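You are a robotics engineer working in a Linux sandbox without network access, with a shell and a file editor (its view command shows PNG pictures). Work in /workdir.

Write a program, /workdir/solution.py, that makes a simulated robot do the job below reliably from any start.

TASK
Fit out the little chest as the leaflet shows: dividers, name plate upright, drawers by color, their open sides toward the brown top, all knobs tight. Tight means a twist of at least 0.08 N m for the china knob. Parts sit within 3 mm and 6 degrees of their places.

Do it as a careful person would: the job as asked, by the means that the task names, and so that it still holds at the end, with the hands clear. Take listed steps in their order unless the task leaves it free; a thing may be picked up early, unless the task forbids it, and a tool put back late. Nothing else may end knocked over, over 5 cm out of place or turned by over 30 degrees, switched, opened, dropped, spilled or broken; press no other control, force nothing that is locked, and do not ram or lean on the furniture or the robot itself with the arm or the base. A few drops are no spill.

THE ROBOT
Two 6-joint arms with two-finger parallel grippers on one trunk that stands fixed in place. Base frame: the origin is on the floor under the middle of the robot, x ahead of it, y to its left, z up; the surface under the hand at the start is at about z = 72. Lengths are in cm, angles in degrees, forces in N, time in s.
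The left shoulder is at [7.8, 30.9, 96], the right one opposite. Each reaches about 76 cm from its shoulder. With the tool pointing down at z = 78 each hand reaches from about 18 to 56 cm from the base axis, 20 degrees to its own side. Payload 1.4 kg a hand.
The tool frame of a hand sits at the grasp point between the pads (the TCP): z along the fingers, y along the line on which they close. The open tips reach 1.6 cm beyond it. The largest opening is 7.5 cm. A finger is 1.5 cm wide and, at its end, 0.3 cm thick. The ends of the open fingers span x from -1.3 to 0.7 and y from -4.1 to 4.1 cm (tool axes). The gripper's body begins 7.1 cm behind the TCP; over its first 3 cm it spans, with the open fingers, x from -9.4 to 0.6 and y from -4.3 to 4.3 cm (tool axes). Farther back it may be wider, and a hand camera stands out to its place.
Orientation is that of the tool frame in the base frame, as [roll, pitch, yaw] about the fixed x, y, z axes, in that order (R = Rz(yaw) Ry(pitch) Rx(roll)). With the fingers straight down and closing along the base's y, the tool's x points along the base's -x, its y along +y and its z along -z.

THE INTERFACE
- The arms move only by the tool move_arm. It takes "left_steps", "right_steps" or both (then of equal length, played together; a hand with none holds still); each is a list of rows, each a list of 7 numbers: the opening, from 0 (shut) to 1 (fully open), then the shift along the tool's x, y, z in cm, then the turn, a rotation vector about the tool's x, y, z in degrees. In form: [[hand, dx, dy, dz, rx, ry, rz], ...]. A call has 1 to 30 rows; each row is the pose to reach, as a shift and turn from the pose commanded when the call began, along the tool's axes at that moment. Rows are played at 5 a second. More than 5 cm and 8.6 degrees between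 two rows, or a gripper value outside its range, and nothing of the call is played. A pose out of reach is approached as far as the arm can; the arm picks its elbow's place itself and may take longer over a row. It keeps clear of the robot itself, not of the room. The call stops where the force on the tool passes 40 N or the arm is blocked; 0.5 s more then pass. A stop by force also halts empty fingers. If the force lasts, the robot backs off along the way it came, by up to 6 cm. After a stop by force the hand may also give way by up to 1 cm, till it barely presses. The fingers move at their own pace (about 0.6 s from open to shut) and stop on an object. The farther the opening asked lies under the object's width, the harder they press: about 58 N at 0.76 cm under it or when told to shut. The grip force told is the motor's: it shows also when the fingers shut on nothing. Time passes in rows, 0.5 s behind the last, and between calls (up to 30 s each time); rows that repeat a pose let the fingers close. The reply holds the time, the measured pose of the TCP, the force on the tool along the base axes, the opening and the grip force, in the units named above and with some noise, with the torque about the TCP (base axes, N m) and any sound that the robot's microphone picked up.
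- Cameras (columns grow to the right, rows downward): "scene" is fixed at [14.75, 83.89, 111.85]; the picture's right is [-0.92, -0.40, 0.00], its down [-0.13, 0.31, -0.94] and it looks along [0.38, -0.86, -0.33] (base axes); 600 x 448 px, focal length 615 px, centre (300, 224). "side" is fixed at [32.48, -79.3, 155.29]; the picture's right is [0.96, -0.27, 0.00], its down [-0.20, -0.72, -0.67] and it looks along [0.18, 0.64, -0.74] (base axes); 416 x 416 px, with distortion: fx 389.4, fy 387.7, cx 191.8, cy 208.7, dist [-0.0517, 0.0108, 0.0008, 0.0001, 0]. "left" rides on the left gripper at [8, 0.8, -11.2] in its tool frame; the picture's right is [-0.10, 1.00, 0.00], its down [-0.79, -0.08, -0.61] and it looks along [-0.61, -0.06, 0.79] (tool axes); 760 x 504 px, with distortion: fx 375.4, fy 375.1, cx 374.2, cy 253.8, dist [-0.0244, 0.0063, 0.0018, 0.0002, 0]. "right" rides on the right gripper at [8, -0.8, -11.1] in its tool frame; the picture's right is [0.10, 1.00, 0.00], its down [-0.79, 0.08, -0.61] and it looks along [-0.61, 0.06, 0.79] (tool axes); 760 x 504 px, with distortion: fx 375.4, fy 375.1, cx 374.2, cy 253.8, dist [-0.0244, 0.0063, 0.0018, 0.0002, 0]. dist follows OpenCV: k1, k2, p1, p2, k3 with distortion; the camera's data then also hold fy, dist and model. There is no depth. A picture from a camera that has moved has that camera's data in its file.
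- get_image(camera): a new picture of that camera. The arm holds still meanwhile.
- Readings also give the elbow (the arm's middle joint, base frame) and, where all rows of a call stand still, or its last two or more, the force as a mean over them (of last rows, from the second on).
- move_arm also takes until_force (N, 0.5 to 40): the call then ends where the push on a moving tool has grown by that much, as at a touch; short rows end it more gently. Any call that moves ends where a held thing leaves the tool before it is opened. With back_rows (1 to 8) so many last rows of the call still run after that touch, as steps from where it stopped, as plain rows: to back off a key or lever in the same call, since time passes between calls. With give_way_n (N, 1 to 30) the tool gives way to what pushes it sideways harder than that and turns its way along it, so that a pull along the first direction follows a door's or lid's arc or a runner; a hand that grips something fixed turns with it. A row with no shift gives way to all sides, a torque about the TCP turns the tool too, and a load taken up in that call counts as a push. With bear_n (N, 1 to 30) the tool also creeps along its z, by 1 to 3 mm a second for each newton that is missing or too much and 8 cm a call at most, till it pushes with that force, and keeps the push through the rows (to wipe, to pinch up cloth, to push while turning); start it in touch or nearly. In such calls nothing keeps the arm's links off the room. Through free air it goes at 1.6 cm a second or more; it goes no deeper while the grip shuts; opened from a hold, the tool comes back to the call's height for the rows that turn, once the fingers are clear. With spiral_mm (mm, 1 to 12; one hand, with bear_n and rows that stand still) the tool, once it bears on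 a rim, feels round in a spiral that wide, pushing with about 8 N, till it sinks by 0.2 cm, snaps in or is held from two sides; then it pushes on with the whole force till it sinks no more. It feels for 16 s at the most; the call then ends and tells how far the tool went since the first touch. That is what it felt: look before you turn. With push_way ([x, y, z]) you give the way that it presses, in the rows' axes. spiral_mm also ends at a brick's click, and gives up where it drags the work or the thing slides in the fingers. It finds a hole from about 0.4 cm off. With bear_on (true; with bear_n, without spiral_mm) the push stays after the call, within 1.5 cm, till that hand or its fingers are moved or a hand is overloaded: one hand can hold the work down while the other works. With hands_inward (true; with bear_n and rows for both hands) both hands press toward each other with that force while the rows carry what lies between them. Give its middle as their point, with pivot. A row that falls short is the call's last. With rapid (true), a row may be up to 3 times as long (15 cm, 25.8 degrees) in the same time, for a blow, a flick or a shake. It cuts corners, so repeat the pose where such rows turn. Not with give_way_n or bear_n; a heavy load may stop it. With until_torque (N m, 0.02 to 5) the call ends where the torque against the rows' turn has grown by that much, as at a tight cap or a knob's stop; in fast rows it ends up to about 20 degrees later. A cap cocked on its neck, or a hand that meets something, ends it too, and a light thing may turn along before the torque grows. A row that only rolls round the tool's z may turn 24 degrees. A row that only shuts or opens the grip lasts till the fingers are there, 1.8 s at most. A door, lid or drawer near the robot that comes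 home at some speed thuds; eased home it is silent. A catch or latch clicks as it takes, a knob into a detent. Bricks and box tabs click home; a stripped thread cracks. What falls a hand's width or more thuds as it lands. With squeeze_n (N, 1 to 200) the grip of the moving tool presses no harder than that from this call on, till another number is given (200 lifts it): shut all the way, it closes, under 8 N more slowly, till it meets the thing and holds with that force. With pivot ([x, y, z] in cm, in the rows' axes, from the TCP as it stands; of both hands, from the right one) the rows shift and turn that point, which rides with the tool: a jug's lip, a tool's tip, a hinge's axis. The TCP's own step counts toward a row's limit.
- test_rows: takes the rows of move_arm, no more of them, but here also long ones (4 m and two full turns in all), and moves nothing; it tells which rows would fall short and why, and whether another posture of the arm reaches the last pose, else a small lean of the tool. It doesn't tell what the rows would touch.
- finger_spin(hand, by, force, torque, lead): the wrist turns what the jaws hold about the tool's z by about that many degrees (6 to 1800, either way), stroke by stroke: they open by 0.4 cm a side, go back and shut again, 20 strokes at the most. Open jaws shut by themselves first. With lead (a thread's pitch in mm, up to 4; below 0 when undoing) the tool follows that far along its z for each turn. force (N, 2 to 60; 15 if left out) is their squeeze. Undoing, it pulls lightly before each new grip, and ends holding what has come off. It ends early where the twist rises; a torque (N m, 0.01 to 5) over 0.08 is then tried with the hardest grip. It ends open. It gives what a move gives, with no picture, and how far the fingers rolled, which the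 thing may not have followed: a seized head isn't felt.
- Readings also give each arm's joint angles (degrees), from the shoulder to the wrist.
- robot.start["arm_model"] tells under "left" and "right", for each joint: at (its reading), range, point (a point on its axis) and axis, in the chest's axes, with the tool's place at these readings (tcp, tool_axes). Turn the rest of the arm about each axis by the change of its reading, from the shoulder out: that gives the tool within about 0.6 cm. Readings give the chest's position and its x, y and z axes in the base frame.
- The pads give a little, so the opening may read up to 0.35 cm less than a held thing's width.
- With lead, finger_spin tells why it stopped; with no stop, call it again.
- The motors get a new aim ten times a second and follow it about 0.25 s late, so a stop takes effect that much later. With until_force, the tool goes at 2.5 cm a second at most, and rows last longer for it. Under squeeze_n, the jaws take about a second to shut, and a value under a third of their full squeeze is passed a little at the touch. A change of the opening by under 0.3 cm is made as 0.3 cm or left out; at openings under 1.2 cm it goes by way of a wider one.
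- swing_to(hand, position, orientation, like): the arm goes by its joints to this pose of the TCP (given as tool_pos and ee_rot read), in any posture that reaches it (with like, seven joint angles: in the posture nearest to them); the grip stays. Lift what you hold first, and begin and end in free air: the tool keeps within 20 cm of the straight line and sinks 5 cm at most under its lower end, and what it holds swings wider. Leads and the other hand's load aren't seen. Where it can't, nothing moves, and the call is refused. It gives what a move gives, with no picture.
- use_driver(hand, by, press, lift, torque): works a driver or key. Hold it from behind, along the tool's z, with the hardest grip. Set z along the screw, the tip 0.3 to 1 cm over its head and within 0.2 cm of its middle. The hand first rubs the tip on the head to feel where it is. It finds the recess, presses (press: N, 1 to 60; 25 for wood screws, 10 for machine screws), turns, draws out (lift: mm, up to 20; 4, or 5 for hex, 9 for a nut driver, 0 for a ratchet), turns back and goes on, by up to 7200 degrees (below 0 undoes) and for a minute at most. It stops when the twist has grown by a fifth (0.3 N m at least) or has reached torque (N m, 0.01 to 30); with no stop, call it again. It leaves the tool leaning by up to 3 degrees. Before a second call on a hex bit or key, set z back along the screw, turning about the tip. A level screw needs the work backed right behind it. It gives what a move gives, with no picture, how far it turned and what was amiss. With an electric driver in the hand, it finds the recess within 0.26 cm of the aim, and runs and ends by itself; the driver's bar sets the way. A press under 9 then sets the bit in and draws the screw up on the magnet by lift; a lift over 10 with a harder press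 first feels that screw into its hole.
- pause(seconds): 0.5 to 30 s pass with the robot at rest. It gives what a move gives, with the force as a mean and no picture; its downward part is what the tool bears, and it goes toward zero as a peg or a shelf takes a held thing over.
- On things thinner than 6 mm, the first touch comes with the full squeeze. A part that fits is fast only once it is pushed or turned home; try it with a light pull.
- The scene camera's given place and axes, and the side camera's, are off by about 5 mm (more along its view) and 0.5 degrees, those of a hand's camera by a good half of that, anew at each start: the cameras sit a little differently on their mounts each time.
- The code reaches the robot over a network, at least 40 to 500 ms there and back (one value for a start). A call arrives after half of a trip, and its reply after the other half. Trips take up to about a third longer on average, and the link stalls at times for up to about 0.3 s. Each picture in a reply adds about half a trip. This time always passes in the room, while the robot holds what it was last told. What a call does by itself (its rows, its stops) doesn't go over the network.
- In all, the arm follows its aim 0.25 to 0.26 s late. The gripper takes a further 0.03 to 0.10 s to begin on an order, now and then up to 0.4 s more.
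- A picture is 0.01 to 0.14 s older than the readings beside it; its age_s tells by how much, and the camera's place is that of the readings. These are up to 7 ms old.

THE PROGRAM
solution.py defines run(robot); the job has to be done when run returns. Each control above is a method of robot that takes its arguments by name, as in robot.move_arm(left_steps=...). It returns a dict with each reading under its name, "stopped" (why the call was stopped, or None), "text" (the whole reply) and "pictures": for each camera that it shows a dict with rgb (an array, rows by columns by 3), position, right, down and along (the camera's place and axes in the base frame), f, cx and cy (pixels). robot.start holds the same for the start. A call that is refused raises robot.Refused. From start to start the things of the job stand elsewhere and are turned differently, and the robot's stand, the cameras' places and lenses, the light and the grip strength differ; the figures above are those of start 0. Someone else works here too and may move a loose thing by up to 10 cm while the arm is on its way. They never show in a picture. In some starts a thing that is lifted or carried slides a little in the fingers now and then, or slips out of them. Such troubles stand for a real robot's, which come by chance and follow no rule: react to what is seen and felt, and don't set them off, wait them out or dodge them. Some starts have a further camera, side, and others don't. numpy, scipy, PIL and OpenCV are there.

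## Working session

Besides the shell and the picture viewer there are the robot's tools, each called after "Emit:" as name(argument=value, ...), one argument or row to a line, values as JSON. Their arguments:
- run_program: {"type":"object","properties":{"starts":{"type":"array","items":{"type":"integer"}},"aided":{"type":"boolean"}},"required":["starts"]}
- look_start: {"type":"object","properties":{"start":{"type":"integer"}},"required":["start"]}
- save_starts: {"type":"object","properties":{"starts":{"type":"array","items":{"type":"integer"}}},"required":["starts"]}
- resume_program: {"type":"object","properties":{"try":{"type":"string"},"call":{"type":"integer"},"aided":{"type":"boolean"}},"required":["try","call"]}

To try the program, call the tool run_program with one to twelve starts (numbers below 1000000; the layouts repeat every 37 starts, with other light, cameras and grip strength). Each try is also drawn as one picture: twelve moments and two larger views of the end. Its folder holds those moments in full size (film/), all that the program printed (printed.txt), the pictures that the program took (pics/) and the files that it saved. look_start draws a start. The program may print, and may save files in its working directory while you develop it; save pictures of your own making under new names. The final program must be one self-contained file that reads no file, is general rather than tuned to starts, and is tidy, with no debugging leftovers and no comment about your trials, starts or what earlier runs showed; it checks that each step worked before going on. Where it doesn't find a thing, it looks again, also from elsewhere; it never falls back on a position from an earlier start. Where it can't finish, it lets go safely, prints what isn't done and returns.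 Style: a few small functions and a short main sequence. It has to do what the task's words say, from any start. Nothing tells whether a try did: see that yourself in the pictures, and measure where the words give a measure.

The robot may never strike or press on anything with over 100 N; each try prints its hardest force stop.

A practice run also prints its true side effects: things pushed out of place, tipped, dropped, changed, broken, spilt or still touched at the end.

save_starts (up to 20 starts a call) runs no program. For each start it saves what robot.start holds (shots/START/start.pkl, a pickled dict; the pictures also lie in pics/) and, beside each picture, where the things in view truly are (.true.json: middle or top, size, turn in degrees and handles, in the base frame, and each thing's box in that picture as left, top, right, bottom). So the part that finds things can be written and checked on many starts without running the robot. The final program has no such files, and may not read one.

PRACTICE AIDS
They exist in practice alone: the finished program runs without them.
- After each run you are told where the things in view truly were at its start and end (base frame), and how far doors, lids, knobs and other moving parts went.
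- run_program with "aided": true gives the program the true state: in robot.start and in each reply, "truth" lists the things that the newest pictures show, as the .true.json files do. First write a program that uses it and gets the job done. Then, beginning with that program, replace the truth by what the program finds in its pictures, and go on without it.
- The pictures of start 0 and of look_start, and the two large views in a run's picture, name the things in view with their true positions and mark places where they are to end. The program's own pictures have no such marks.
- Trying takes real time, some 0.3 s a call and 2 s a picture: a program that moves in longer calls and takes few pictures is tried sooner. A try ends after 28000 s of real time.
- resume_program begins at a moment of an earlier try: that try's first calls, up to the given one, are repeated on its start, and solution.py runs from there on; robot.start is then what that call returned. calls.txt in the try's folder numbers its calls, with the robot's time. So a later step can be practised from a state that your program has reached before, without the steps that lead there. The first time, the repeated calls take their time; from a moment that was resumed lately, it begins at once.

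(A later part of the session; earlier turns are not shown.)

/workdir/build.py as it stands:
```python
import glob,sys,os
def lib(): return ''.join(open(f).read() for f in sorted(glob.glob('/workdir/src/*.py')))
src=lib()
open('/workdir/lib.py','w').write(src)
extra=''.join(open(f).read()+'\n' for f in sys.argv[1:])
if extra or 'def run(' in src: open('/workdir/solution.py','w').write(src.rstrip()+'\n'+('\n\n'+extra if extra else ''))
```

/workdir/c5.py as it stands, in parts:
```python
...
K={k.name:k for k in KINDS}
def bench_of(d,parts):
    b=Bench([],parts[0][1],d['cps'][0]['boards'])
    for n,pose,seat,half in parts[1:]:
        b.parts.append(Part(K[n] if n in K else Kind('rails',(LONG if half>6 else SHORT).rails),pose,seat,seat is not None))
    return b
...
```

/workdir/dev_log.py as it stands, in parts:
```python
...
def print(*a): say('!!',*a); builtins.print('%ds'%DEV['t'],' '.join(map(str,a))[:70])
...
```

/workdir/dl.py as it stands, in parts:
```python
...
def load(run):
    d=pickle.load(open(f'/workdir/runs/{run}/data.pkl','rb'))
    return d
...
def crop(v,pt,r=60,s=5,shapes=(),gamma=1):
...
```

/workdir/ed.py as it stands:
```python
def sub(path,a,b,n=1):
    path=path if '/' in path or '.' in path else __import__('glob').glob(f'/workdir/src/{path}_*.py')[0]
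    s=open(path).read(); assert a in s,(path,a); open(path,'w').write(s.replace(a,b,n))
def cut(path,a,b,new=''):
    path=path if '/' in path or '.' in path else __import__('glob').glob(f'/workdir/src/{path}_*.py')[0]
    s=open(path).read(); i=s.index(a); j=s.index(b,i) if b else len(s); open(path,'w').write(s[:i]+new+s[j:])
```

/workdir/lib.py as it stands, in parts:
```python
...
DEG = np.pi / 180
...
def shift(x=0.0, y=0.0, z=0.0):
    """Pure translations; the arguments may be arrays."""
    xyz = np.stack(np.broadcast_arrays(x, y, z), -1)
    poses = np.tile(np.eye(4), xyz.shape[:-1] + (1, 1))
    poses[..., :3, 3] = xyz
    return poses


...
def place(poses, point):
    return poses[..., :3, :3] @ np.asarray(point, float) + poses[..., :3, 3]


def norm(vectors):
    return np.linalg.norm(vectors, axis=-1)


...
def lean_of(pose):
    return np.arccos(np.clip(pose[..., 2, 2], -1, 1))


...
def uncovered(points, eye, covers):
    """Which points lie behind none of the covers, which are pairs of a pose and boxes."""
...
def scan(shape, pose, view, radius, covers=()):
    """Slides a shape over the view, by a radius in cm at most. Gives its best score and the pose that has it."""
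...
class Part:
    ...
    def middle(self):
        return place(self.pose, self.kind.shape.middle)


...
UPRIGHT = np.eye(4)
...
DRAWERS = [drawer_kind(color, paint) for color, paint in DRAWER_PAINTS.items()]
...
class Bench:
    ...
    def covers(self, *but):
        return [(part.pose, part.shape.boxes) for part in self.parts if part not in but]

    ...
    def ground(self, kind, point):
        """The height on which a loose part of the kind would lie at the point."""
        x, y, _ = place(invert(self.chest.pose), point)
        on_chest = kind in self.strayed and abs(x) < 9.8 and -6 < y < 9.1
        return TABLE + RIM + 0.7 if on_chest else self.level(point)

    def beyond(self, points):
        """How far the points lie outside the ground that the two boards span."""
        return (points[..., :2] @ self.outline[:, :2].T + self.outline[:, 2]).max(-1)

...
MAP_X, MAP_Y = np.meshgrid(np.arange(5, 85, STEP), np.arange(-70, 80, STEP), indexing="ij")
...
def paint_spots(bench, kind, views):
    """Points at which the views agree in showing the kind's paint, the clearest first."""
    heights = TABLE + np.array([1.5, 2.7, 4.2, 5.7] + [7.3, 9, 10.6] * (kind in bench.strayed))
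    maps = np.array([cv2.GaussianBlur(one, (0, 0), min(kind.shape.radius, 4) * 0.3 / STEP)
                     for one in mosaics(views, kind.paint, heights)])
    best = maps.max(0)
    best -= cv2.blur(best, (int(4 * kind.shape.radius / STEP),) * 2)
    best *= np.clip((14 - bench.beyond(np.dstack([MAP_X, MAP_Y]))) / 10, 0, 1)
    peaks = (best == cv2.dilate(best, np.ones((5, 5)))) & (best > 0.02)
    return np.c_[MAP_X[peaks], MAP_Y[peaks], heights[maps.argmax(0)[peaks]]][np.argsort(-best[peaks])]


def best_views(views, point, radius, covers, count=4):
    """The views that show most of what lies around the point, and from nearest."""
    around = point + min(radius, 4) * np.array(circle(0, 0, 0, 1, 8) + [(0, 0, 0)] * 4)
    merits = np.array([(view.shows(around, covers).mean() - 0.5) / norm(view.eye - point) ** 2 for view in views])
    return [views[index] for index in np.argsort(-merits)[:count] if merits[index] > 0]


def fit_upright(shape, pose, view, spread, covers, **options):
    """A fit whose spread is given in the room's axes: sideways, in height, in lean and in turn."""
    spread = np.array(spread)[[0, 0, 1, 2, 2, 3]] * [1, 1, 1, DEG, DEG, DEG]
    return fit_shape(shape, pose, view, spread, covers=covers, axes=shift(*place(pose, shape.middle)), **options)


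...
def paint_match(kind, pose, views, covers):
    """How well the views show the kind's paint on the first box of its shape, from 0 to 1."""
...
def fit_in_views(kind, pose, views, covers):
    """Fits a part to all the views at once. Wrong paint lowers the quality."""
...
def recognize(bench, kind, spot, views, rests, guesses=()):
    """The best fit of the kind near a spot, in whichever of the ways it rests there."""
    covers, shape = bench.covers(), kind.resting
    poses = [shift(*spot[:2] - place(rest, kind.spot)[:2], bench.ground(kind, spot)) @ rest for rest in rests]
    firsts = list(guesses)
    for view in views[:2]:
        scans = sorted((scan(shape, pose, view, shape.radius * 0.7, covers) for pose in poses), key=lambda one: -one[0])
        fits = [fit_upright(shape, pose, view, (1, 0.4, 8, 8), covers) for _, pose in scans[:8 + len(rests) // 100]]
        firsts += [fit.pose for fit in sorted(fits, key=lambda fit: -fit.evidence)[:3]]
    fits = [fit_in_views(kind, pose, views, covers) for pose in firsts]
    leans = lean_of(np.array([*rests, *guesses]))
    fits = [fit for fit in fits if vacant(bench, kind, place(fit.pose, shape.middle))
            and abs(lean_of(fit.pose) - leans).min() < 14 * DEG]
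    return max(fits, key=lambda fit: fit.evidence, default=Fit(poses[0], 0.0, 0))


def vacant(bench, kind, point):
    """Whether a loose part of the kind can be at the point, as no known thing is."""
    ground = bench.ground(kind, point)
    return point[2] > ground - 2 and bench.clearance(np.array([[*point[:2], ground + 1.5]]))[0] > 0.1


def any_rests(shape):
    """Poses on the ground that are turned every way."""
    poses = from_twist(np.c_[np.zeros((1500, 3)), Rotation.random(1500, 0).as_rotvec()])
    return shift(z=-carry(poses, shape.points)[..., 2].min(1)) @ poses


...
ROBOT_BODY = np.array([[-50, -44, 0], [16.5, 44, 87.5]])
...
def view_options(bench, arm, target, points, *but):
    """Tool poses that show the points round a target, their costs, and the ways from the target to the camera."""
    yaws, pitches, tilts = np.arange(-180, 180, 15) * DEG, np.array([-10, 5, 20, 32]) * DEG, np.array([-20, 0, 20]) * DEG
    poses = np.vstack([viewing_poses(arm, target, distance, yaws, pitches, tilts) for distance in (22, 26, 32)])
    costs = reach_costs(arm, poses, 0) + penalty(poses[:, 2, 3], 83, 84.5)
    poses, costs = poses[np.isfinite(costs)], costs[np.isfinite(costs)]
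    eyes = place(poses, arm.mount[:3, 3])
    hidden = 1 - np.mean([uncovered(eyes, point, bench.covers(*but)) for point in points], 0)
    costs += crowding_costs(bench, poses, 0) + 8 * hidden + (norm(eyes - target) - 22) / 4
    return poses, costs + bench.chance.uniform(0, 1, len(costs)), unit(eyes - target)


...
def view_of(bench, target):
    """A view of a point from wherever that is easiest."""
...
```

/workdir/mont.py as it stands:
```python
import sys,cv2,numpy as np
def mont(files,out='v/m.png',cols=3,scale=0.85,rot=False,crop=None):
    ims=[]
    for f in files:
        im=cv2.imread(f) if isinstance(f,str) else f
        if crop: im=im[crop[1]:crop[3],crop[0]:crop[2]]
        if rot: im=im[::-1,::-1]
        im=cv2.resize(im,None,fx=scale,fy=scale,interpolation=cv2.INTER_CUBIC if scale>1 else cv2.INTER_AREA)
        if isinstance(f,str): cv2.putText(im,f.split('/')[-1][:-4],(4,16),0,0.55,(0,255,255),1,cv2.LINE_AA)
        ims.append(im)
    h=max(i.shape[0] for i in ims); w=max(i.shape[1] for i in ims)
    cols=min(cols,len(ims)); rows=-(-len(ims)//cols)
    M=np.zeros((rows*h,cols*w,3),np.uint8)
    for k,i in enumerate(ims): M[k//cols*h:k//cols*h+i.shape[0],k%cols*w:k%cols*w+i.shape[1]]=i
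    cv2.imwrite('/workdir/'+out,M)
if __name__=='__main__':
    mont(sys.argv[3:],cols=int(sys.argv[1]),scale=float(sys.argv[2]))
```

View /workdir/v/m.png

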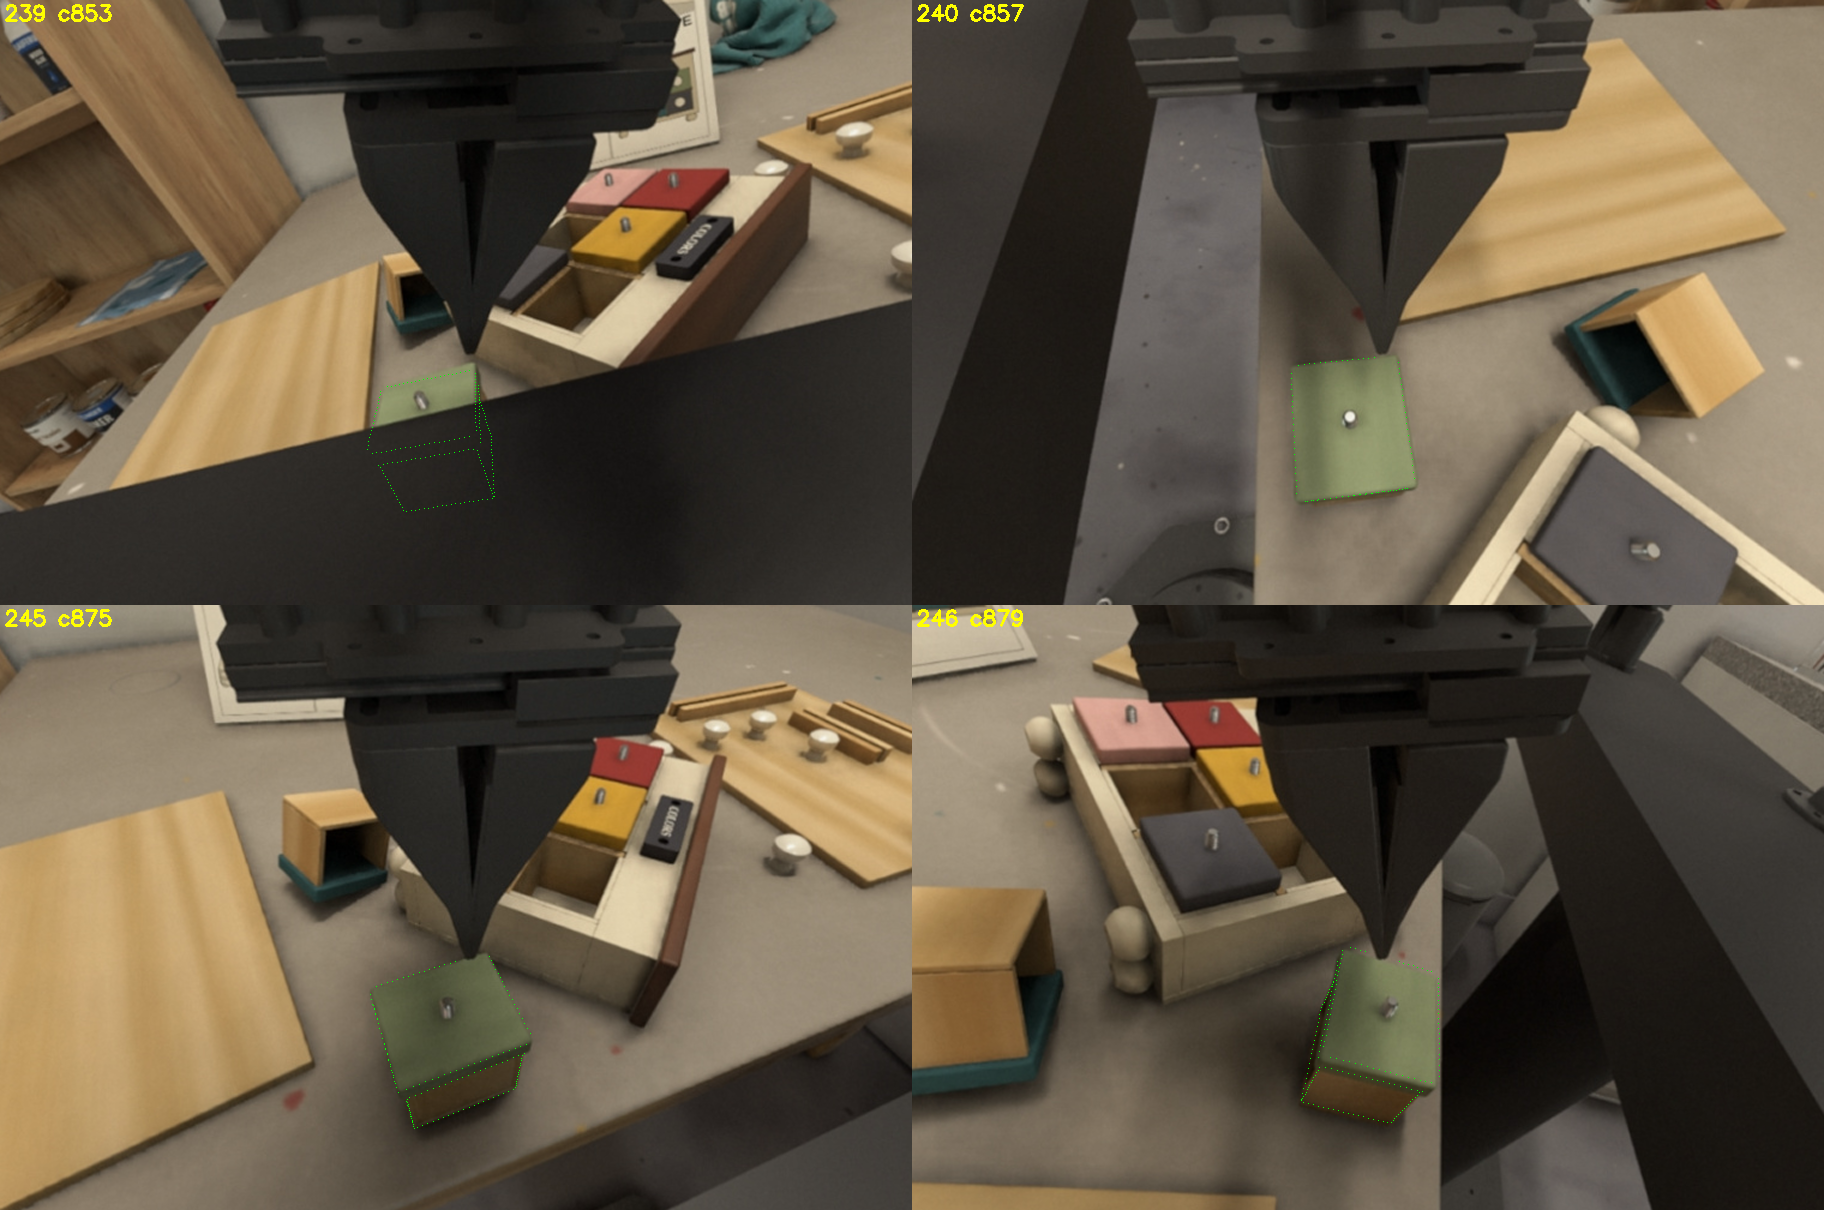

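```bash
cd /workdir; for f in runs/03[3-9]_start*/log.txt runs/040_start*/log.txt; do grep -H "!!\|stop:" $f | grep -v "END\|fitted out\|Not done" | cut -c6-170; done | head -120; sed -n '/^class Arm/,$p' src/30_arm.py
```

```text
033_start14/log.txt:33/1296s !! knob: the chest isn't where it was
033_start14/log.txt:38/1309s   stop: stopped in row 5 (left hand): the force on the tool passed its limit at 55 N (the readings are from after the 
033_start14/log.txt:70/1369s !! knob: the chest isn't where it was
033_start14/log.txt:133/1482s !! knob: the chest isn't where it was
033_start14/log.txt:170/1545s !! knob: the chest isn't where it was
033_start14/log.txt:206/1606s !! knob: the chest isn't where it was
033_start14/log.txt:243/1673s !! knob: the chest isn't where it was
033_start14/log.txt:279/1733s !! knob: the chest isn't where it was
033_start14/log.txt:314/1792s !! knob: the chest isn't where it was
033_start14/log.txt:314/1792s !! SystemError('too many troubles')
034_start14/log.txt:209/1632s !! Trouble('the arm fell short')
035_start14/log.txt:228/1678s !! Trouble('the arm fell short')
038_start100/log.txt:404/747s !! green drawer: it doesn't go in
038_start100/log.txt:475/862s   stop: stopped in row 3 (left hand): the held thing left the tool; the commanded pose is now the measured one
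038_start100/log.txt:475/862s !! teal drawer: stopped in row 3 (left hand): the held thing left the tool; the commanded pose is now the measured one
038_start100/log.txt:750/1432s   stop: stopped in row 6 (left hand): the torque grew by the amount asked; the commanded pose is now the measured one
038_start100/log.txt:756/1442s   stop: stopped in row 3 (left hand): the torque grew by the amount asked; the commanded pose is now the measured one
038_start100/log.txt:860/1707s   stop: stopped in row 7 (left hand): the torque grew by the amount asked; the commanded pose is now the measured one
038_start100/log.txt:866/1717s   stop: stopped in row 3 (left hand): the torque grew by the amount asked; the commanded pose is now the measured one
038_start100/log.txt:991/2031s   stop: stopped in row 8 (left hand): the torque grew by the amount asked; the commanded pose is now the measured one
038_start100/log.txt:997/2041s   stop: stopped in row 3 (left hand): the torque grew by the amount asked; the commanded pose is now the measured one
038_start100/log.txt:1094/2289s   stop: stopped in row 8 (right hand): the torque grew by the amount asked; the commanded pose is now the measured one
038_start100/log.txt:1100/2300s   stop: stopped in row 3 (right hand): the torque grew by the amount asked; the commanded pose is now the measured one
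038_start100/log.txt:1206/2566s   stop: stopped in row 8 (right hand): the torque grew by the amount asked; the commanded pose is now the measured one
038_start100/log.txt:1212/2576s   stop: stopped in row 3 (right hand): the torque grew by the amount asked; the commanded pose is now the measured one
038_start100/log.txt:1334/2879s   stop: stopped in row 8 (left hand): the torque grew by the amount asked; the commanded pose is now the measured one
038_start100/log.txt:1340/2889s   stop: stopped in row 3 (left hand): the torque grew by the amount asked; the commanded pose is now the measured one
038_start102/log.txt:174/361s !! SEARCH short divider
038_start102/log.txt:479/937s   stop: stopped in row 3 (left hand): the held thing left the tool; the commanded pose is now the measured one
038_start102/log.txt:479/937s !! pink drawer: stopped in row 3 (left hand): the held thing left the tool; the commanded pose is now the measured one
038_start102/log.txt:565/1088s !! pink drawer: no hand can take it there
038_start102/log.txt:750/1519s   stop: stopped in row 9 (right hand): the torque grew by the amount asked; the commanded pose is now the measured one
038_start102/log.txt:756/1530s   stop: stopped in row 3 (right hand): the torque grew by the amount asked; the commanded pose is now the measured one
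038_start102/log.txt:852/1803s   stop: stopped in row 8 (right hand): the torque grew by the amount asked; the commanded pose is now the measured one
038_start102/log.txt:858/1814s   stop: stopped in row 3 (right hand): the torque grew by the amount asked; the commanded pose is now the measured one
038_start102/log.txt:963/2102s   stop: stopped in row 9 (right hand): the torque grew by the amount asked; the commanded pose is now the measured one
038_start102/log.txt:969/2113s   stop: stopped in row 3 (right hand): the torque grew by the amount asked; the commanded pose is now the measured one
038_start102/log.txt:1076/2417s   stop: stopped in row 8 (right hand): the torque grew by the amount asked; the commanded pose is now the measured one
038_start102/log.txt:1082/2428s   stop: stopped in row 3 (right hand): the torque grew by the amount asked; the commanded pose is now the measured one
038_start102/log.txt:1189/2725s   stop: stopped in row 8 (right hand): the torque grew by the amount asked; the commanded pose is now the measured one
038_start102/log.txt:1195/2736s   stop: stopped in row 3 (right hand): the torque grew by the amount asked; the commanded pose is now the measured one
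038_start102/log.txt:1290/3007s   stop: stopped in row 9 (right hand): the torque grew by the amount asked; the commanded pose is now the measured one
038_start102/log.txt:1296/3018s   stop: stopped in row 3 (right hand): the torque grew by the amount asked; the commanded pose is now the measured one
038_start104/log.txt:464/767s !! grey drawer: it can't be made out
038_start104/log.txt:511/834s !! grey drawer: it can't be made out
038_start104/log.txt:558/897s !! grey drawer: it can't be made out
038_start104/log.txt:605/960s !! grey drawer: it can't be made out
038_start104/log.txt:652/1022s !! grey drawer: it can't be made out
038_start104/log.txt:699/1088s !! grey drawer: it can't be made out
038_start104/log.txt:706/1097s !! Stopped: a step can't be finished
038_start106/log.txt:237/492s !! name plate: it isn't where it was
038_start106/log.txt:758/1516s   stop: stopped in row 9 (right hand): the torque grew by the amount asked; the commanded pose is now the measured one
038_start106/log.txt:764/1528s   stop: stopped in row 3 (right hand): the torque grew by the amount asked; the commanded pose is now the measured one
038_start106/log.txt:881/1842s   stop: stopped in row 8 (right hand): the torque grew by the amount asked; the commanded pose is now the measured one
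038_start106/log.txt:887/1854s   stop: stopped in row 3 (right hand): the torque grew by the amount asked; the commanded pose is now the measured one
038_start106/log.txt:994/2141s   stop: stopped in row 10 (right hand): the torque grew by the amount asked; the commanded pose is now the measured on
038_start106/log.txt:1000/2153s   stop: stopped in row 3 (right hand): the torque grew by the amount asked; the commanded pose is now the measured one
038_start106/log.txt:1094/2413s   stop: stopped in row 9 (right hand): the torque grew by the amount asked; the commanded pose is now the measured one
038_start106/log.txt:1100/2424s   stop: stopped in row 3 (right hand): the torque grew by the amount asked; the commanded pose is now the measured one
038_start106/log.txt:1195/2685s   stop: stopped in row 9 (right hand): the torque grew by the amount asked; the commanded pose is now the measured one
038_start106/log.txt:1201/2696s   stop: stopped in row 3 (right hand): the torque grew by the amount asked; the commanded pose is now the measured one
038_start106/log.txt:1297/2957s   stop: stopped in row 9 (right hand): the torque grew by the amount asked; the commanded pose is now the measured one
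038_start106/log.txt:1303/2969s   stop: stopped in row 3 (right hand): the torque grew by the amount asked; the commanded pose is now the measured one
038_start108/log.txt:254/478s !! short divider: it doesn't enter the grooves
038_start108/log.txt:647/1228s   stop: stopped in row 8 (right hand): the torque grew by the amount asked; the commanded pose is now the measured one
038_start108/log.txt:653/1238s   stop: stopped in row 3 (right hand): the torque grew by the amount asked; the commanded pose is now the measured one
038_start108/log.txt:749/1485s   stop: stopped in row 9 (right hand): the torque grew by the amount asked; the commanded pose is now the measured one
038_start108/log.txt:755/1496s   stop: stopped in row 3 (right hand): the torque grew by the amount asked; the commanded pose is now the measured one
038_start108/log.txt:852/1754s   stop: stopped in row 8 (right hand): the torque grew by the amount asked; the commanded pose is now the measured one
038_start108/log.txt:858/1765s   stop: stopped in row 3 (right hand): the torque grew by the amount asked; the commanded pose is now the measured one
038_start108/log.txt:953/2009s   stop: stopped in row 8 (right hand): the torque grew by the amount asked; the commanded pose is now the measured one
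038_start108/log.txt:959/2020s   stop: stopped in row 3 (right hand): the torque grew by the amount asked; the commanded pose is now the measured one
038_start108/log.txt:1054/2268s   stop: stopped in row 9 (right hand): the torque grew by the amount asked; the commanded pose is now the measured one
038_start108/log.txt:1060/2279s   stop: stopped in row 3 (right hand): the torque grew by the amount asked; the commanded pose is now the measured one
038_start108/log.txt:1062/2281s !! SEARCH knob
038_start108/log.txt:1268/2726s   stop: stopped in row 9 (left hand): the torque grew by the amount asked; the commanded pose is now the measured one
038_start108/log.txt:1274/2737s   stop: stopped in row 3 (left hand): the torque grew by the amount asked; the commanded pose is now the measured one
038_start109/log.txt:636/1242s   stop: stopped in row 9 (left hand): the torque grew by the amount asked; the commanded pose is now the measured one
038_start109/log.txt:642/1253s   stop: stopped in row 3 (left hand): the torque grew by the amount asked; the commanded pose is now the measured one
038_start109/log.txt:738/1518s   stop: stopped in row 9 (left hand): the torque grew by the amount asked; the commanded pose is now the measured one
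038_start109/log.txt:744/1529s   stop: stopped in row 3 (left hand): the torque grew by the amount asked; the commanded pose is now the measured one
038_start109/log.txt:842/1797s   stop: stopped in row 9 (right hand): the torque grew by the amount asked; the commanded pose is now the measured one
038_start109/log.txt:848/1808s   stop: stopped in row 3 (right hand): the torque grew by the amount asked; the commanded pose is now the measured one
038_start109/log.txt:971/2113s   stop: stopped in row 10 (left hand): the torque grew by the amount asked; the commanded pose is now the measured one
038_start109/log.txt:977/2124s   stop: stopped in row 3 (left hand): the torque grew by the amount asked; the commanded pose is now the measured one
038_start109/log.txt:1078/2326s !! knob: it doesn't go in
038_start109/log.txt:1216/2661s   stop: stopped in row 7 (left hand): the torque grew by the amount asked; the commanded pose is now the measured one
038_start109/log.txt:1222/2671s   stop: stopped in row 3 (left hand): the torque grew by the amount asked; the commanded pose is now the measured one
038_start109/log.txt:1317/2925s   stop: stopped in row 8 (left hand): the torque grew by the amount asked; the commanded pose is now the measured one
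038_start109/log.txt:1323/2936s   stop: stopped in row 3 (left hand): the torque grew by the amount asked; the commanded pose is now the measured one
038_start78/log.txt:595/1037s !! knob: the arm fell short
038_start78/log.txt:662/1194s   stop: stopped in row 18 (right hand): the torque grew by the amount asked; the commanded pose is now the measured on
038_start78/log.txt:698/1300s   stop: stopped in row 21 (right hand): the torque grew by the amount asked; the commanded pose is now the measured on
038_start78/log.txt:704/1311s   stop: stopped in row 3 (right hand): the torque grew by the amount asked; the commanded pose is now the measured one
038_start78/log.txt:800/1557s   stop: stopped in row 9 (right hand): the torque grew by the amount asked; the commanded pose is now the measured one
038_start78/log.txt:806/1567s   stop: stopped in row 3 (right hand): the torque grew by the amount asked; the commanded pose is now the measured one
038_start78/log.txt:902/1821s   stop: stopped in row 7 (left hand): the torque grew by the amount asked; the commanded pose is now the measured one
038_start78/log.txt:908/1831s   stop: stopped in row 3 (left hand): the torque grew by the amount asked; the commanded pose is now the measured one
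038_start78/log.txt:1068/2196s   stop: stopped in row 6 (left hand): the torque grew by the amount asked; the commanded pose is now the measured one
038_start78/log.txt:1074/2206s   stop: stopped in row 3 (left hand): the torque grew by the amount asked; the commanded pose is now the measured one
038_start78/log.txt:1182/2471s   stop: stopped in row 6 (left hand): the torque grew by the amount asked; the commanded pose is now the measured one
038_start78/log.txt:1188/2481s   stop: stopped in row 3 (left hand): the torque grew by the amount asked; the commanded pose is now the measured one
038_start78/log.txt:1198/2493s !! SEARCH knob
038_start78/log.txt:1305/2750s   stop: stopped in row 7 (left hand): the torque grew by the amount asked; the commanded pose is now the measured one
038_start78/log.txt:1311/2760s   stop: stopped in row 3 (left hand): the torque grew by the amount asked; the commanded pose is now the measured one
038_start85/log.txt:75/158s !! Moving the chest: it has been moved
038_start85/log.txt:698/1348s   stop: stopped in row 9 (right hand): the torque grew by the amount asked; the commanded pose is now the measured one
038_start85/log.txt:704/1359s   stop: stopped in row 3 (right hand): the torque grew by the amount asked; the commanded pose is now the measured one
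038_start85/log.txt:811/1636s   stop: stopped in row 10 (left hand): the torque grew by the amount asked; the commanded pose is now the measured one
038_start85/log.txt:817/1647s   stop: stopped in row 3 (left hand): the torque grew by the amount asked; the commanded pose is now the measured one
038_start85/log.txt:914/1903s   stop: stopped in row 9 (left hand): the torque grew by the amount asked; the commanded pose is now the measured one
038_start85/log.txt:920/1913s   stop: stopped in row 3 (left hand): the torque grew by the amount asked; the commanded pose is now the measured one
038_start85/log.txt:1017/2171s   stop: stopped in row 9 (right hand): the torque grew by the amount asked; the commanded pose is now the measured one
038_start85/log.txt:1023/2181s   stop: stopped in row 3 (right hand): the torque grew by the amount asked; the commanded pose is now the measured one
038_start85/log.txt:1119/2439s   stop: stopped in row 9 (right hand): the torque grew by the amount asked; the commanded pose is now the measured one
038_start85/log.txt:1125/2449s   stop: stopped in row 3 (right hand): the torque grew by the amount asked; the commanded pose is now the measured one
038_start85/log.txt:1246/2751s   stop: stopped in row 9 (left hand): the torque grew by the amount asked; the commanded pose is now the measured one
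038_start85/log.txt:1252/2761s   stop: stopped in row 3 (left hand): the torque grew by the amount asked; the commanded pose is now the measured one
039_start89/log.txt:477/894s   stop: stopped in row 4 (left hand): the held thing left the tool; the commanded pose is now the measured one
039_start89/log.txt:477/894s !! grey drawer: stopped in row 4 (left hand): the held thing left the tool; the commanded pose is now the measured one
class Arm:
    """One arm with its camera. All poses are true ones: the readings are corrected by `errors`, which
    holds the joints' offsets, their sag, and the shift and lean of the arm's base.
    `failed` lists the tool poses that have led to trouble."""

    def __init__(self, robot, name):
        self.robot, self.name = robot, name
        self.side = 1 if name == "left" else -1
        self.errors = USUAL_ERRORS
        self.opening = 1.0
        self.white = 0.0
        self.failed = []
        self.take_reply(robot.start)
        self.aim = self.joints
        self.read_mount = invert(read_pose(robot.start, name)) @ read_camera(robot.start["pictures"][name])
        self.mount = self.read_mount

    def take_reply(self, reply):
        self.reply = reply
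        self.joints = backward(read_pose(reply, self.name), self.side)
        self.gap = reply[self.name + "_finger_gap"]

    @property
    def tool(self):
        return true_pose(self.joints, self.side, self.errors)

    def solve(self, poses):
        """The readings at which the tool truly has these poses."""
        wanted = backward(invert(stand_error(self.side, self.errors)) @ poses, self.side)
        joints = wanted - self.errors[:6]
        return joints + wanted - true_joints(joints, self.errors)

    def room(self, poses):
        """How far the poses are from the joints' ends and from a stretched elbow."""
        return np.minimum(joint_room(self.solve(poses)), (backward(poses, self.side)[..., 2] - JOINT_LOW[2]) / 2)

    def rows(self, path):
        steps = to_twist(invert(forward(self.aim, self.side)) @ forward(path, self.side))
        return np.c_[np.full(len(path), self.opening), steps[:, :3], steps[:, 3:] / DEG].tolist()

    def send(self, path, **options):
        """Plays joint angles in one call, a row each, and tells why it was stopped, if it was."""
        try:
            self.take_reply(self.robot.move_arm(**{self.name + "_steps": self.rows(path)}, **options))
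        except self.robot.Refused as refusal:
            return str(refusal)
        lost = norm((forward(path[-1], self.side) - forward(self.joints, self.side))[:3, 3]) > 4
        stopped = self.reply["stopped"] or ("the arm fell short" if lost else None)
        self.aim = self.joints if stopped else path[-1]
        return stopped

    def play(self, path, **options):
        for part in np.array_split(path, len(path) // 23 + 1):
            stopped = self.send(part, **options)
            if stopped:
                self.failed.append(true_pose(path[-1], self.side, self.errors))
                raise Trouble(stopped)

    def reset_aim(self):
        """Rows count from the pose commanded last. This commands a known one."""
        pose = forward(self.joints, self.side)
        angles = Rotation.from_matrix(pose[:3, :3]).as_euler("xyz", degrees=True).tolist()
        with contextlib.suppress(self.robot.Refused):
            reply = self.robot.swing_to(hand=self.name, position=pose[:3, 3].tolist(), orientation=angles,
                                        like=self.reply[self.name + "_joint angles"])
            self.aim = self.joints
            self.take_reply(reply)

    def spaced(self, path, step, degrees=7):
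        """Rows from the aim through the path, at most a step in cm and so many degrees apart."""
        path = np.vstack([self.aim, path])
        poses = forward(path, self.side)
        moves = to_twist(invert(poses[:-1]) @ poses[1:])
        way = np.r_[0, np.cumsum(np.maximum(norm(moves[:, :3]) / step, norm(moves[:, 3:]) / (degrees * DEG)) + 1e-6)]
        marks = np.linspace(0, way[-1], int(way[-1]) + 2)[1:]
        return np.stack([np.interp(marks, way, column) for column in path.T], -1)

    def line(self, pose, step=2.0, wobble=False):
        """Moves straight to a pose, as far as that is in reach. A dying wobble frees the joints of their friction."""
        path = self.solve(blend(true_pose(self.aim, self.side, self.errors), pose, np.linspace(0, 1, 13)[1:]))
        path = np.vstack([self.aim, path[joint_room(path) > -1.5 * DEG]])
        if wobble:
            self.play(np.vstack([self.spaced(path, step), path[-1] + WOBBLE, path[-1]]))
            self.aim = (self.aim + self.joints) / 2
        else:
            self.play(self.spaced(path, step))

    def shake(self, poses):
        """Passes the poses with a tremble that keeps the joints from sticking. After a hard touch it goes on gently."""
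        rows = np.arange(len(poses))[:, None]
        waves = np.clip(1.5 * np.sin(2 * np.pi * rows / [4, 6, 6, 6, 5, 4.5] + 0.4), -1, 1) * [1, 1, -1, 1, 1, 1]
        path = self.solve(poses) + 1.3 * JOINT_FRICTION * waves * np.minimum(rows[::-1] / 4, 1)
        try:
            self.play(np.vstack([self.spaced(path[:1], 3.0), path[1:]]))
        except Trouble as trouble:
            if "force" not in str(trouble):
                raise
            self.line(poses[-1], step=0.2)

    def swing(self, pose):
        """Goes by the joints to a pose, no lower on the way than at the lower end and clear of the arm's base."""
        path = self.aim + np.outer(np.linspace(0, 1, 21), self.solve(pose) - self.aim)
        poses = forward(path, self.side)
        sunk = np.maximum(poses[[0, -1], 2, 3].min() - poses[:, 2, 3], 0)
        out = norm((place(poses, (10, 0, -12)) - arm_base(self.side)[:3, 3])[:, :2])
        near = np.maximum(min(12, out[0], out[-1]) - out, 0)
        moved = backward(shift(near * np.cos(path[:, 0]), near * np.sin(path[:, 0]), sunk) @ poses, self.side)
        self.play(self.spaced(np.where((joint_room(moved) > 0)[:, None], moved, path)[1:], 4.0))

    def set_gap(self, gap, rows=3, **options):
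        self.opening = min(gap / FULL_GAP, 1.0)
        self.play(np.tile(self.aim, (rows, 1)), **options)

    def look(self, masked=True):
        picture = self.robot.get_image(camera=self.name)["pictures"][self.name]
        self.joints = backward(read_camera(picture) @ invert(self.read_mount), self.side)
        view = View(picture, self.tool @ self.mount, self.white)
        view.arm, view.joints = self, self.joints
        if masked:
            view.mask_gripper(self.tool, self.gap)
        return view
```

```bash
cd /workdir; python - <<'E'
from ed import *
sub('60','''    best = maps.max(0)
''','''    places = np.dstack([MAP_X, MAP_Y])
    maps[4:] *= norm(places - bench.chest.middle[:2]) < 13
    best = maps.max(0)
''')
sub('60','bench.beyond(np.dstack([MAP_X, MAP_Y]))','bench.beyond(places)')
sub('60','''        fits = [fit_upright(shape, pose, view, (1, 0.4, 8, 8), covers) for _, pose in scans[:8 + len(rests) // 100]]''','''        fits = [fit_upright(shape, pose, view, spread, covers) for _, pose in scans[:8 + len(rests) // 100]]''')
sub('60','''    firsts = list(guesses)
''','''    firsts, spread = list(guesses), (1, 1.5 if kind in bench.strayed and kind in DRAWERS else 0.4, 8, 8)
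''')
sub('75','''    hidden = 1 - np.mean([uncovered(eyes, point, bench.covers(*but)) for point in points], 0)''','''    covers = [*bench.covers(*but), (UPRIGHT, ROBOT_BODY[None])]
    hidden = 1 - np.mean([uncovered(eyes, point, covers) for point in points], 0)''')
E
python build.py dev_log.py; time python t12.py
```

```text
041_start136 red drawer [158, 159] [([46.6, -0.7, 79.2], 9, 111)]
  spots [[49.0, -7.5, 73.5], [49.0, -6.0, 76.2], [46.5, -7.5, 73.5], [49.5, -20.0, 73.5], [48.5, -26.5, 73.5]]
  -> [42.8  -7.62 77.32] -57 132 q0.00
  19s
041_start136 red drawer [160, 161, 162, 163] [([46.6, -0.7, 79.2], 9, 111)]
  spots [[54.5, -12.0, 73.5], [52.5, -9.0, 76.2], [51.0, -7.0, 77.7], [53.0, -18.0, 74.7], [54.0, -21.5, 73.5], [46.5, -2.5, 81.0]]
  31s
041_start136 grey drawer [203, 204] [([36.1, 28.6, 75.0], -49, 161)]
  spots [[31.5, 11.0, 81.0], [32.5, 12.5, 82.6], [30.5, 16.0, 74.7], [36.5, 1.0, 76.2], [37.0, 3.5, 79.3], [37.0, 7.0, 81.0]]
  17s
041_start136 grey drawer [205, 206, 207, 208] [([36.1, 28.6, 75.0], -49, 161)]
  spots [[32.0, -2.0, 82.6], [36.5, 3.5, 79.3], [36.5, 2.0, 77.7], [32.5, 12.5, 82.6], [30.0, 18.5, 74.7], [37.0, 6.5, 82.6]]
  -> [35.34 10.16 78.94] -82 74 q0.55
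  18s
041_start136 grey drawer [205, 206, 207, 208, 209, 210, 211, 212] [([36.1, 28.6, 75.0], -49, 161)]
  spots [[41.0, 47.0, 77.7], [34.5, 47.0, 77.7], [30.0, 43.0, 77.7], [36.5, 6.5, 82.6], [71.0, -11.5, 77.7], [30.0, 19.0, 73.5]]
  -> [35.34 10.16 78.94] -82 74 q0.43
  29s
041_start127 teal drawer [148, 149] [([35.0, -3.8, 78.9], -115, 38)]
  spots [[38.0, -5.0, 77.7], [35.0, -4.5, 81.0], [72.0, -34.0, 77.7]]
  20s
041_start147 teal drawer [200, 201] [([41.2, 22.9, 75.0], -66, 161)]
  spots []
  0s
041_start147 teal drawer [202, 203, 204, 205] [([41.2, 22.9, 75.0], -66, 161)]
  spots [[39.5, 23.0, 73.5], [67.0, -20.0, 77.7]]
  -> [41.48 22.89 75.58] -66 160 q0.73
  11s
041_start147 teal drawer [278, 279, 280, 281] [([41.2, 22.9, 75.0], -66, 161)]
  spots [[39.5, 25.0, 73.5]]
  -> [41.48 22.78 75.33] -66 164 q0.74
  10s
041_start147 green drawer [185, 186] [([48.5, 26.4, 75.0], -33, 158)]
  spots [[48.5, 24.0, 73.5]]
  -> [49.   26.74 75.55] 147 159 q0.70
  9s
041_start147 green drawer [239, 240] [([25.5, 20.2, 75.1], -89, 0)]
  spots [[26.0, 20.5, 77.7]]
  10s
040_start129 yellow drawer [168, 169] []
  spots [[49.5, 22.0, 77.7]]
  -> [50.65 21.54 75.4 ] 105 41 q0.77
  9s
040_start129 yellow drawer [205, 206] []
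  spots [[49.0, 21.5, 76.2]]
  -> [50.67 21.46 75.36] -75 42 q0.84
  10s
real	3m15.728s
user	3m13.968s
sys	0m0.795s
```

```bash
cd /workdir; cat > t13.py <<'E'
from c5 import *
from mont import mont
ims=[]
for run,name,idx,spot in [('041_start127','teal drawer',[148,149],[35,-4.5,81]),('041_start136','red drawer',[158,159],[49,-6,76.2]),('041_start136','red drawer',[158,159],[48,-3,78]),('041_start136','grey drawer',[203,204],[36,28,73.5])]:
    d=load(run); kind=K[name]; spot=np.array(spot)
    V=[view_of(d,d['log'][i]) for i in idx]
    for v,i in zip(V,idx): v.white=d['white'][d['log'][i]['h']]
    b=bench_of(d,[p for p in d['log'][idx[0]]['parts'] if p[0]!=name]); b.strayed.add(kind)
    covers,shape=b.covers(),kind.shape; rests=any_rests(shape)
    print(name,len(best_views(V,spot,shape.radius,covers)),b.ground(kind,spot))
    poses = [shift(*spot[:2] - place(rest, kind.spot)[:2], b.ground(kind, spot)) @ rest for rest in rests]
    for view in V:
        scans = sorted((scan(shape, pose, view, shape.radius * 0.7, covers) for pose in poses), key=lambda one: -one[0])
        fits = sorted([fit_upright(shape, pose, view, (1,1.5,8,8), covers) for _, pose in scans[:23]],key=lambda f:-f.evidence)
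        for f in fits[:3]:
            g=fit_in_views(kind,f.pose,V,covers)
            print('  q%.2f n%d'%(f.quality,f.count),place(f.pose,shape.middle),round(lean_of(f.pose)/DEG),'-> q%.2f'%g.quality,place(g.pose,shape.middle),'paint %.2f'%paint_match(kind,f.pose,[view],covers),vacant(b,kind,place(g.pose,shape.middle)))
        ims.append(crop(view,spot-[0,0,1],130,1.7,[(shape,fits[0].pose)]))
mont(ims,cols=4,scale=1)
E
python t13.py
```

```text
teal drawer 2 77.9
  q0.40 n197 [31.46 -5.28 82.68] 38 -> q0.00 [31.46 -5.33 82.75] paint 0.00 True
  q0.36 n226 [31.92 -4.17 81.06] 40 -> q0.32 [31.91 -4.23 81.14] paint 0.88 True
  q0.32 n197 [30.89 -5.07 82.06] 138 -> q0.00 [30.75 -5.16 82.36] paint 0.00 True
  q0.57 n225 [33.8  -4.06 81.33] 95 -> q0.00 [33.8  -4.04 81.33] paint 0.00 True
  q0.62 n176 [32.   -3.09 81.4 ] 148 -> q0.00 [31.88 -3.04 81.31] paint 0.00 True
  q0.57 n182 [31.65 -3.12 81.92] 151 -> q0.00 [31.63 -3.11 81.96] paint 0.00 True
red drawer 2 72.0
  q0.62 n78 [46.1  -8.39 76.85] 110 -> q0.00 [46.09 -8.49 76.83] paint 0.00 True
  q0.59 n80 [46.01 -9.53 76.53] 109 -> q0.00 [46.03 -9.46 76.52] paint 0.00 True
  q0.58 n80 [ 45.94 -10.74  76.13] 110 -> q0.00 [ 45.96 -10.58  76.16] paint 0.00 True
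  q0.55 n155 [46.74 -1.17 76.74] 117 -> q0.09 [46.64 -1.18 76.67] paint 1.00 True
  q0.56 n139 [47.22 -4.   75.63] 142 -> q0.00 [47.24 -4.04 75.56] paint 0.00 False
  q0.47 n169 [47.63 -3.35 76.08] 139 -> q0.00 [47.63 -3.17 76.42] paint 0.00 True
red drawer 2 77.9
  q0.73 n114 [46.55  1.25 80.8 ] 34 -> q0.00 [46.59  1.2  80.7 ] paint 0.00 True
  q0.57 n104 [50.15 -5.77 80.12] 80 -> q0.00 [50.13 -5.62 80.12] paint 0.00 True
  q0.50 n132 [46.96  1.92 81.3 ] 84 -> q0.00 [46.89  2.08 81.27] paint 0.00 True
  q0.38 n290 [46.87  0.95 82.11] 126 -> q0.03 [46.78  0.87 81.8 ] paint 0.00 True
  q0.32 n198 [46.77  1.32 81.27] 160 -> q0.00 [46.77  1.25 81.12] paint 0.00 True
  q0.26 n138 [45.98  1.06 81.36] 165 -> q0.00 [45.96  0.97 81.31] paint 0.00 True
grey drawer 1 72.0
  q0.59 n194 [36.42 30.36 74.68] 90 -> q0.14 [36.43 30.35 74.68] paint 0.23 True
  q0.52 n210 [36.18 28.96 75.73] 162 -> q0.53 [36.17 28.93 75.75] paint 0.95 True
  q0.51 n211 [36.18 28.94 75.74] 162 -> q0.53 [36.18 28.93 75.76] paint 0.94 True
  q0.60 n89 [40.77 24.93 75.7 ] 101 -> q0.06 [40.59 24.9  75.66] paint 0.00 True
  q0.53 n43 [40.97 24.87 73.13] 89 -> q0.07 [40.94 24.91 73.29] paint 0.00 True
  q0.51 n44 [40.11 24.97 75.24] 96 -> q0.02 [40.23 24.93 75.13] paint 0.00 TrueTraceback (most recent call last):
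  File "/workdir/t13.py", line 18, in <module>
    ims.append(crop(view,spot-[0,0,1],130,1.7,[(shape,fits[0].pose)]))
               ~~~~^^^^^^^^^^^^^^^^^^^^^^^^^^^^^^^^^^^^^^^^^^^^^^^^^^
  File "/workdir/dl.py", line 22, in crop
    im=cv2.resize(im,None,fx=s,fy=s,interpolation=cv2.INTER_CUBIC)
cv2.error: OpenCV(4.12.0) /io/opencv/modules/imgproc/src/resize.cpp:4208: error: (-215:Assertion failed) !ssize.empty() in function 'resize'
```

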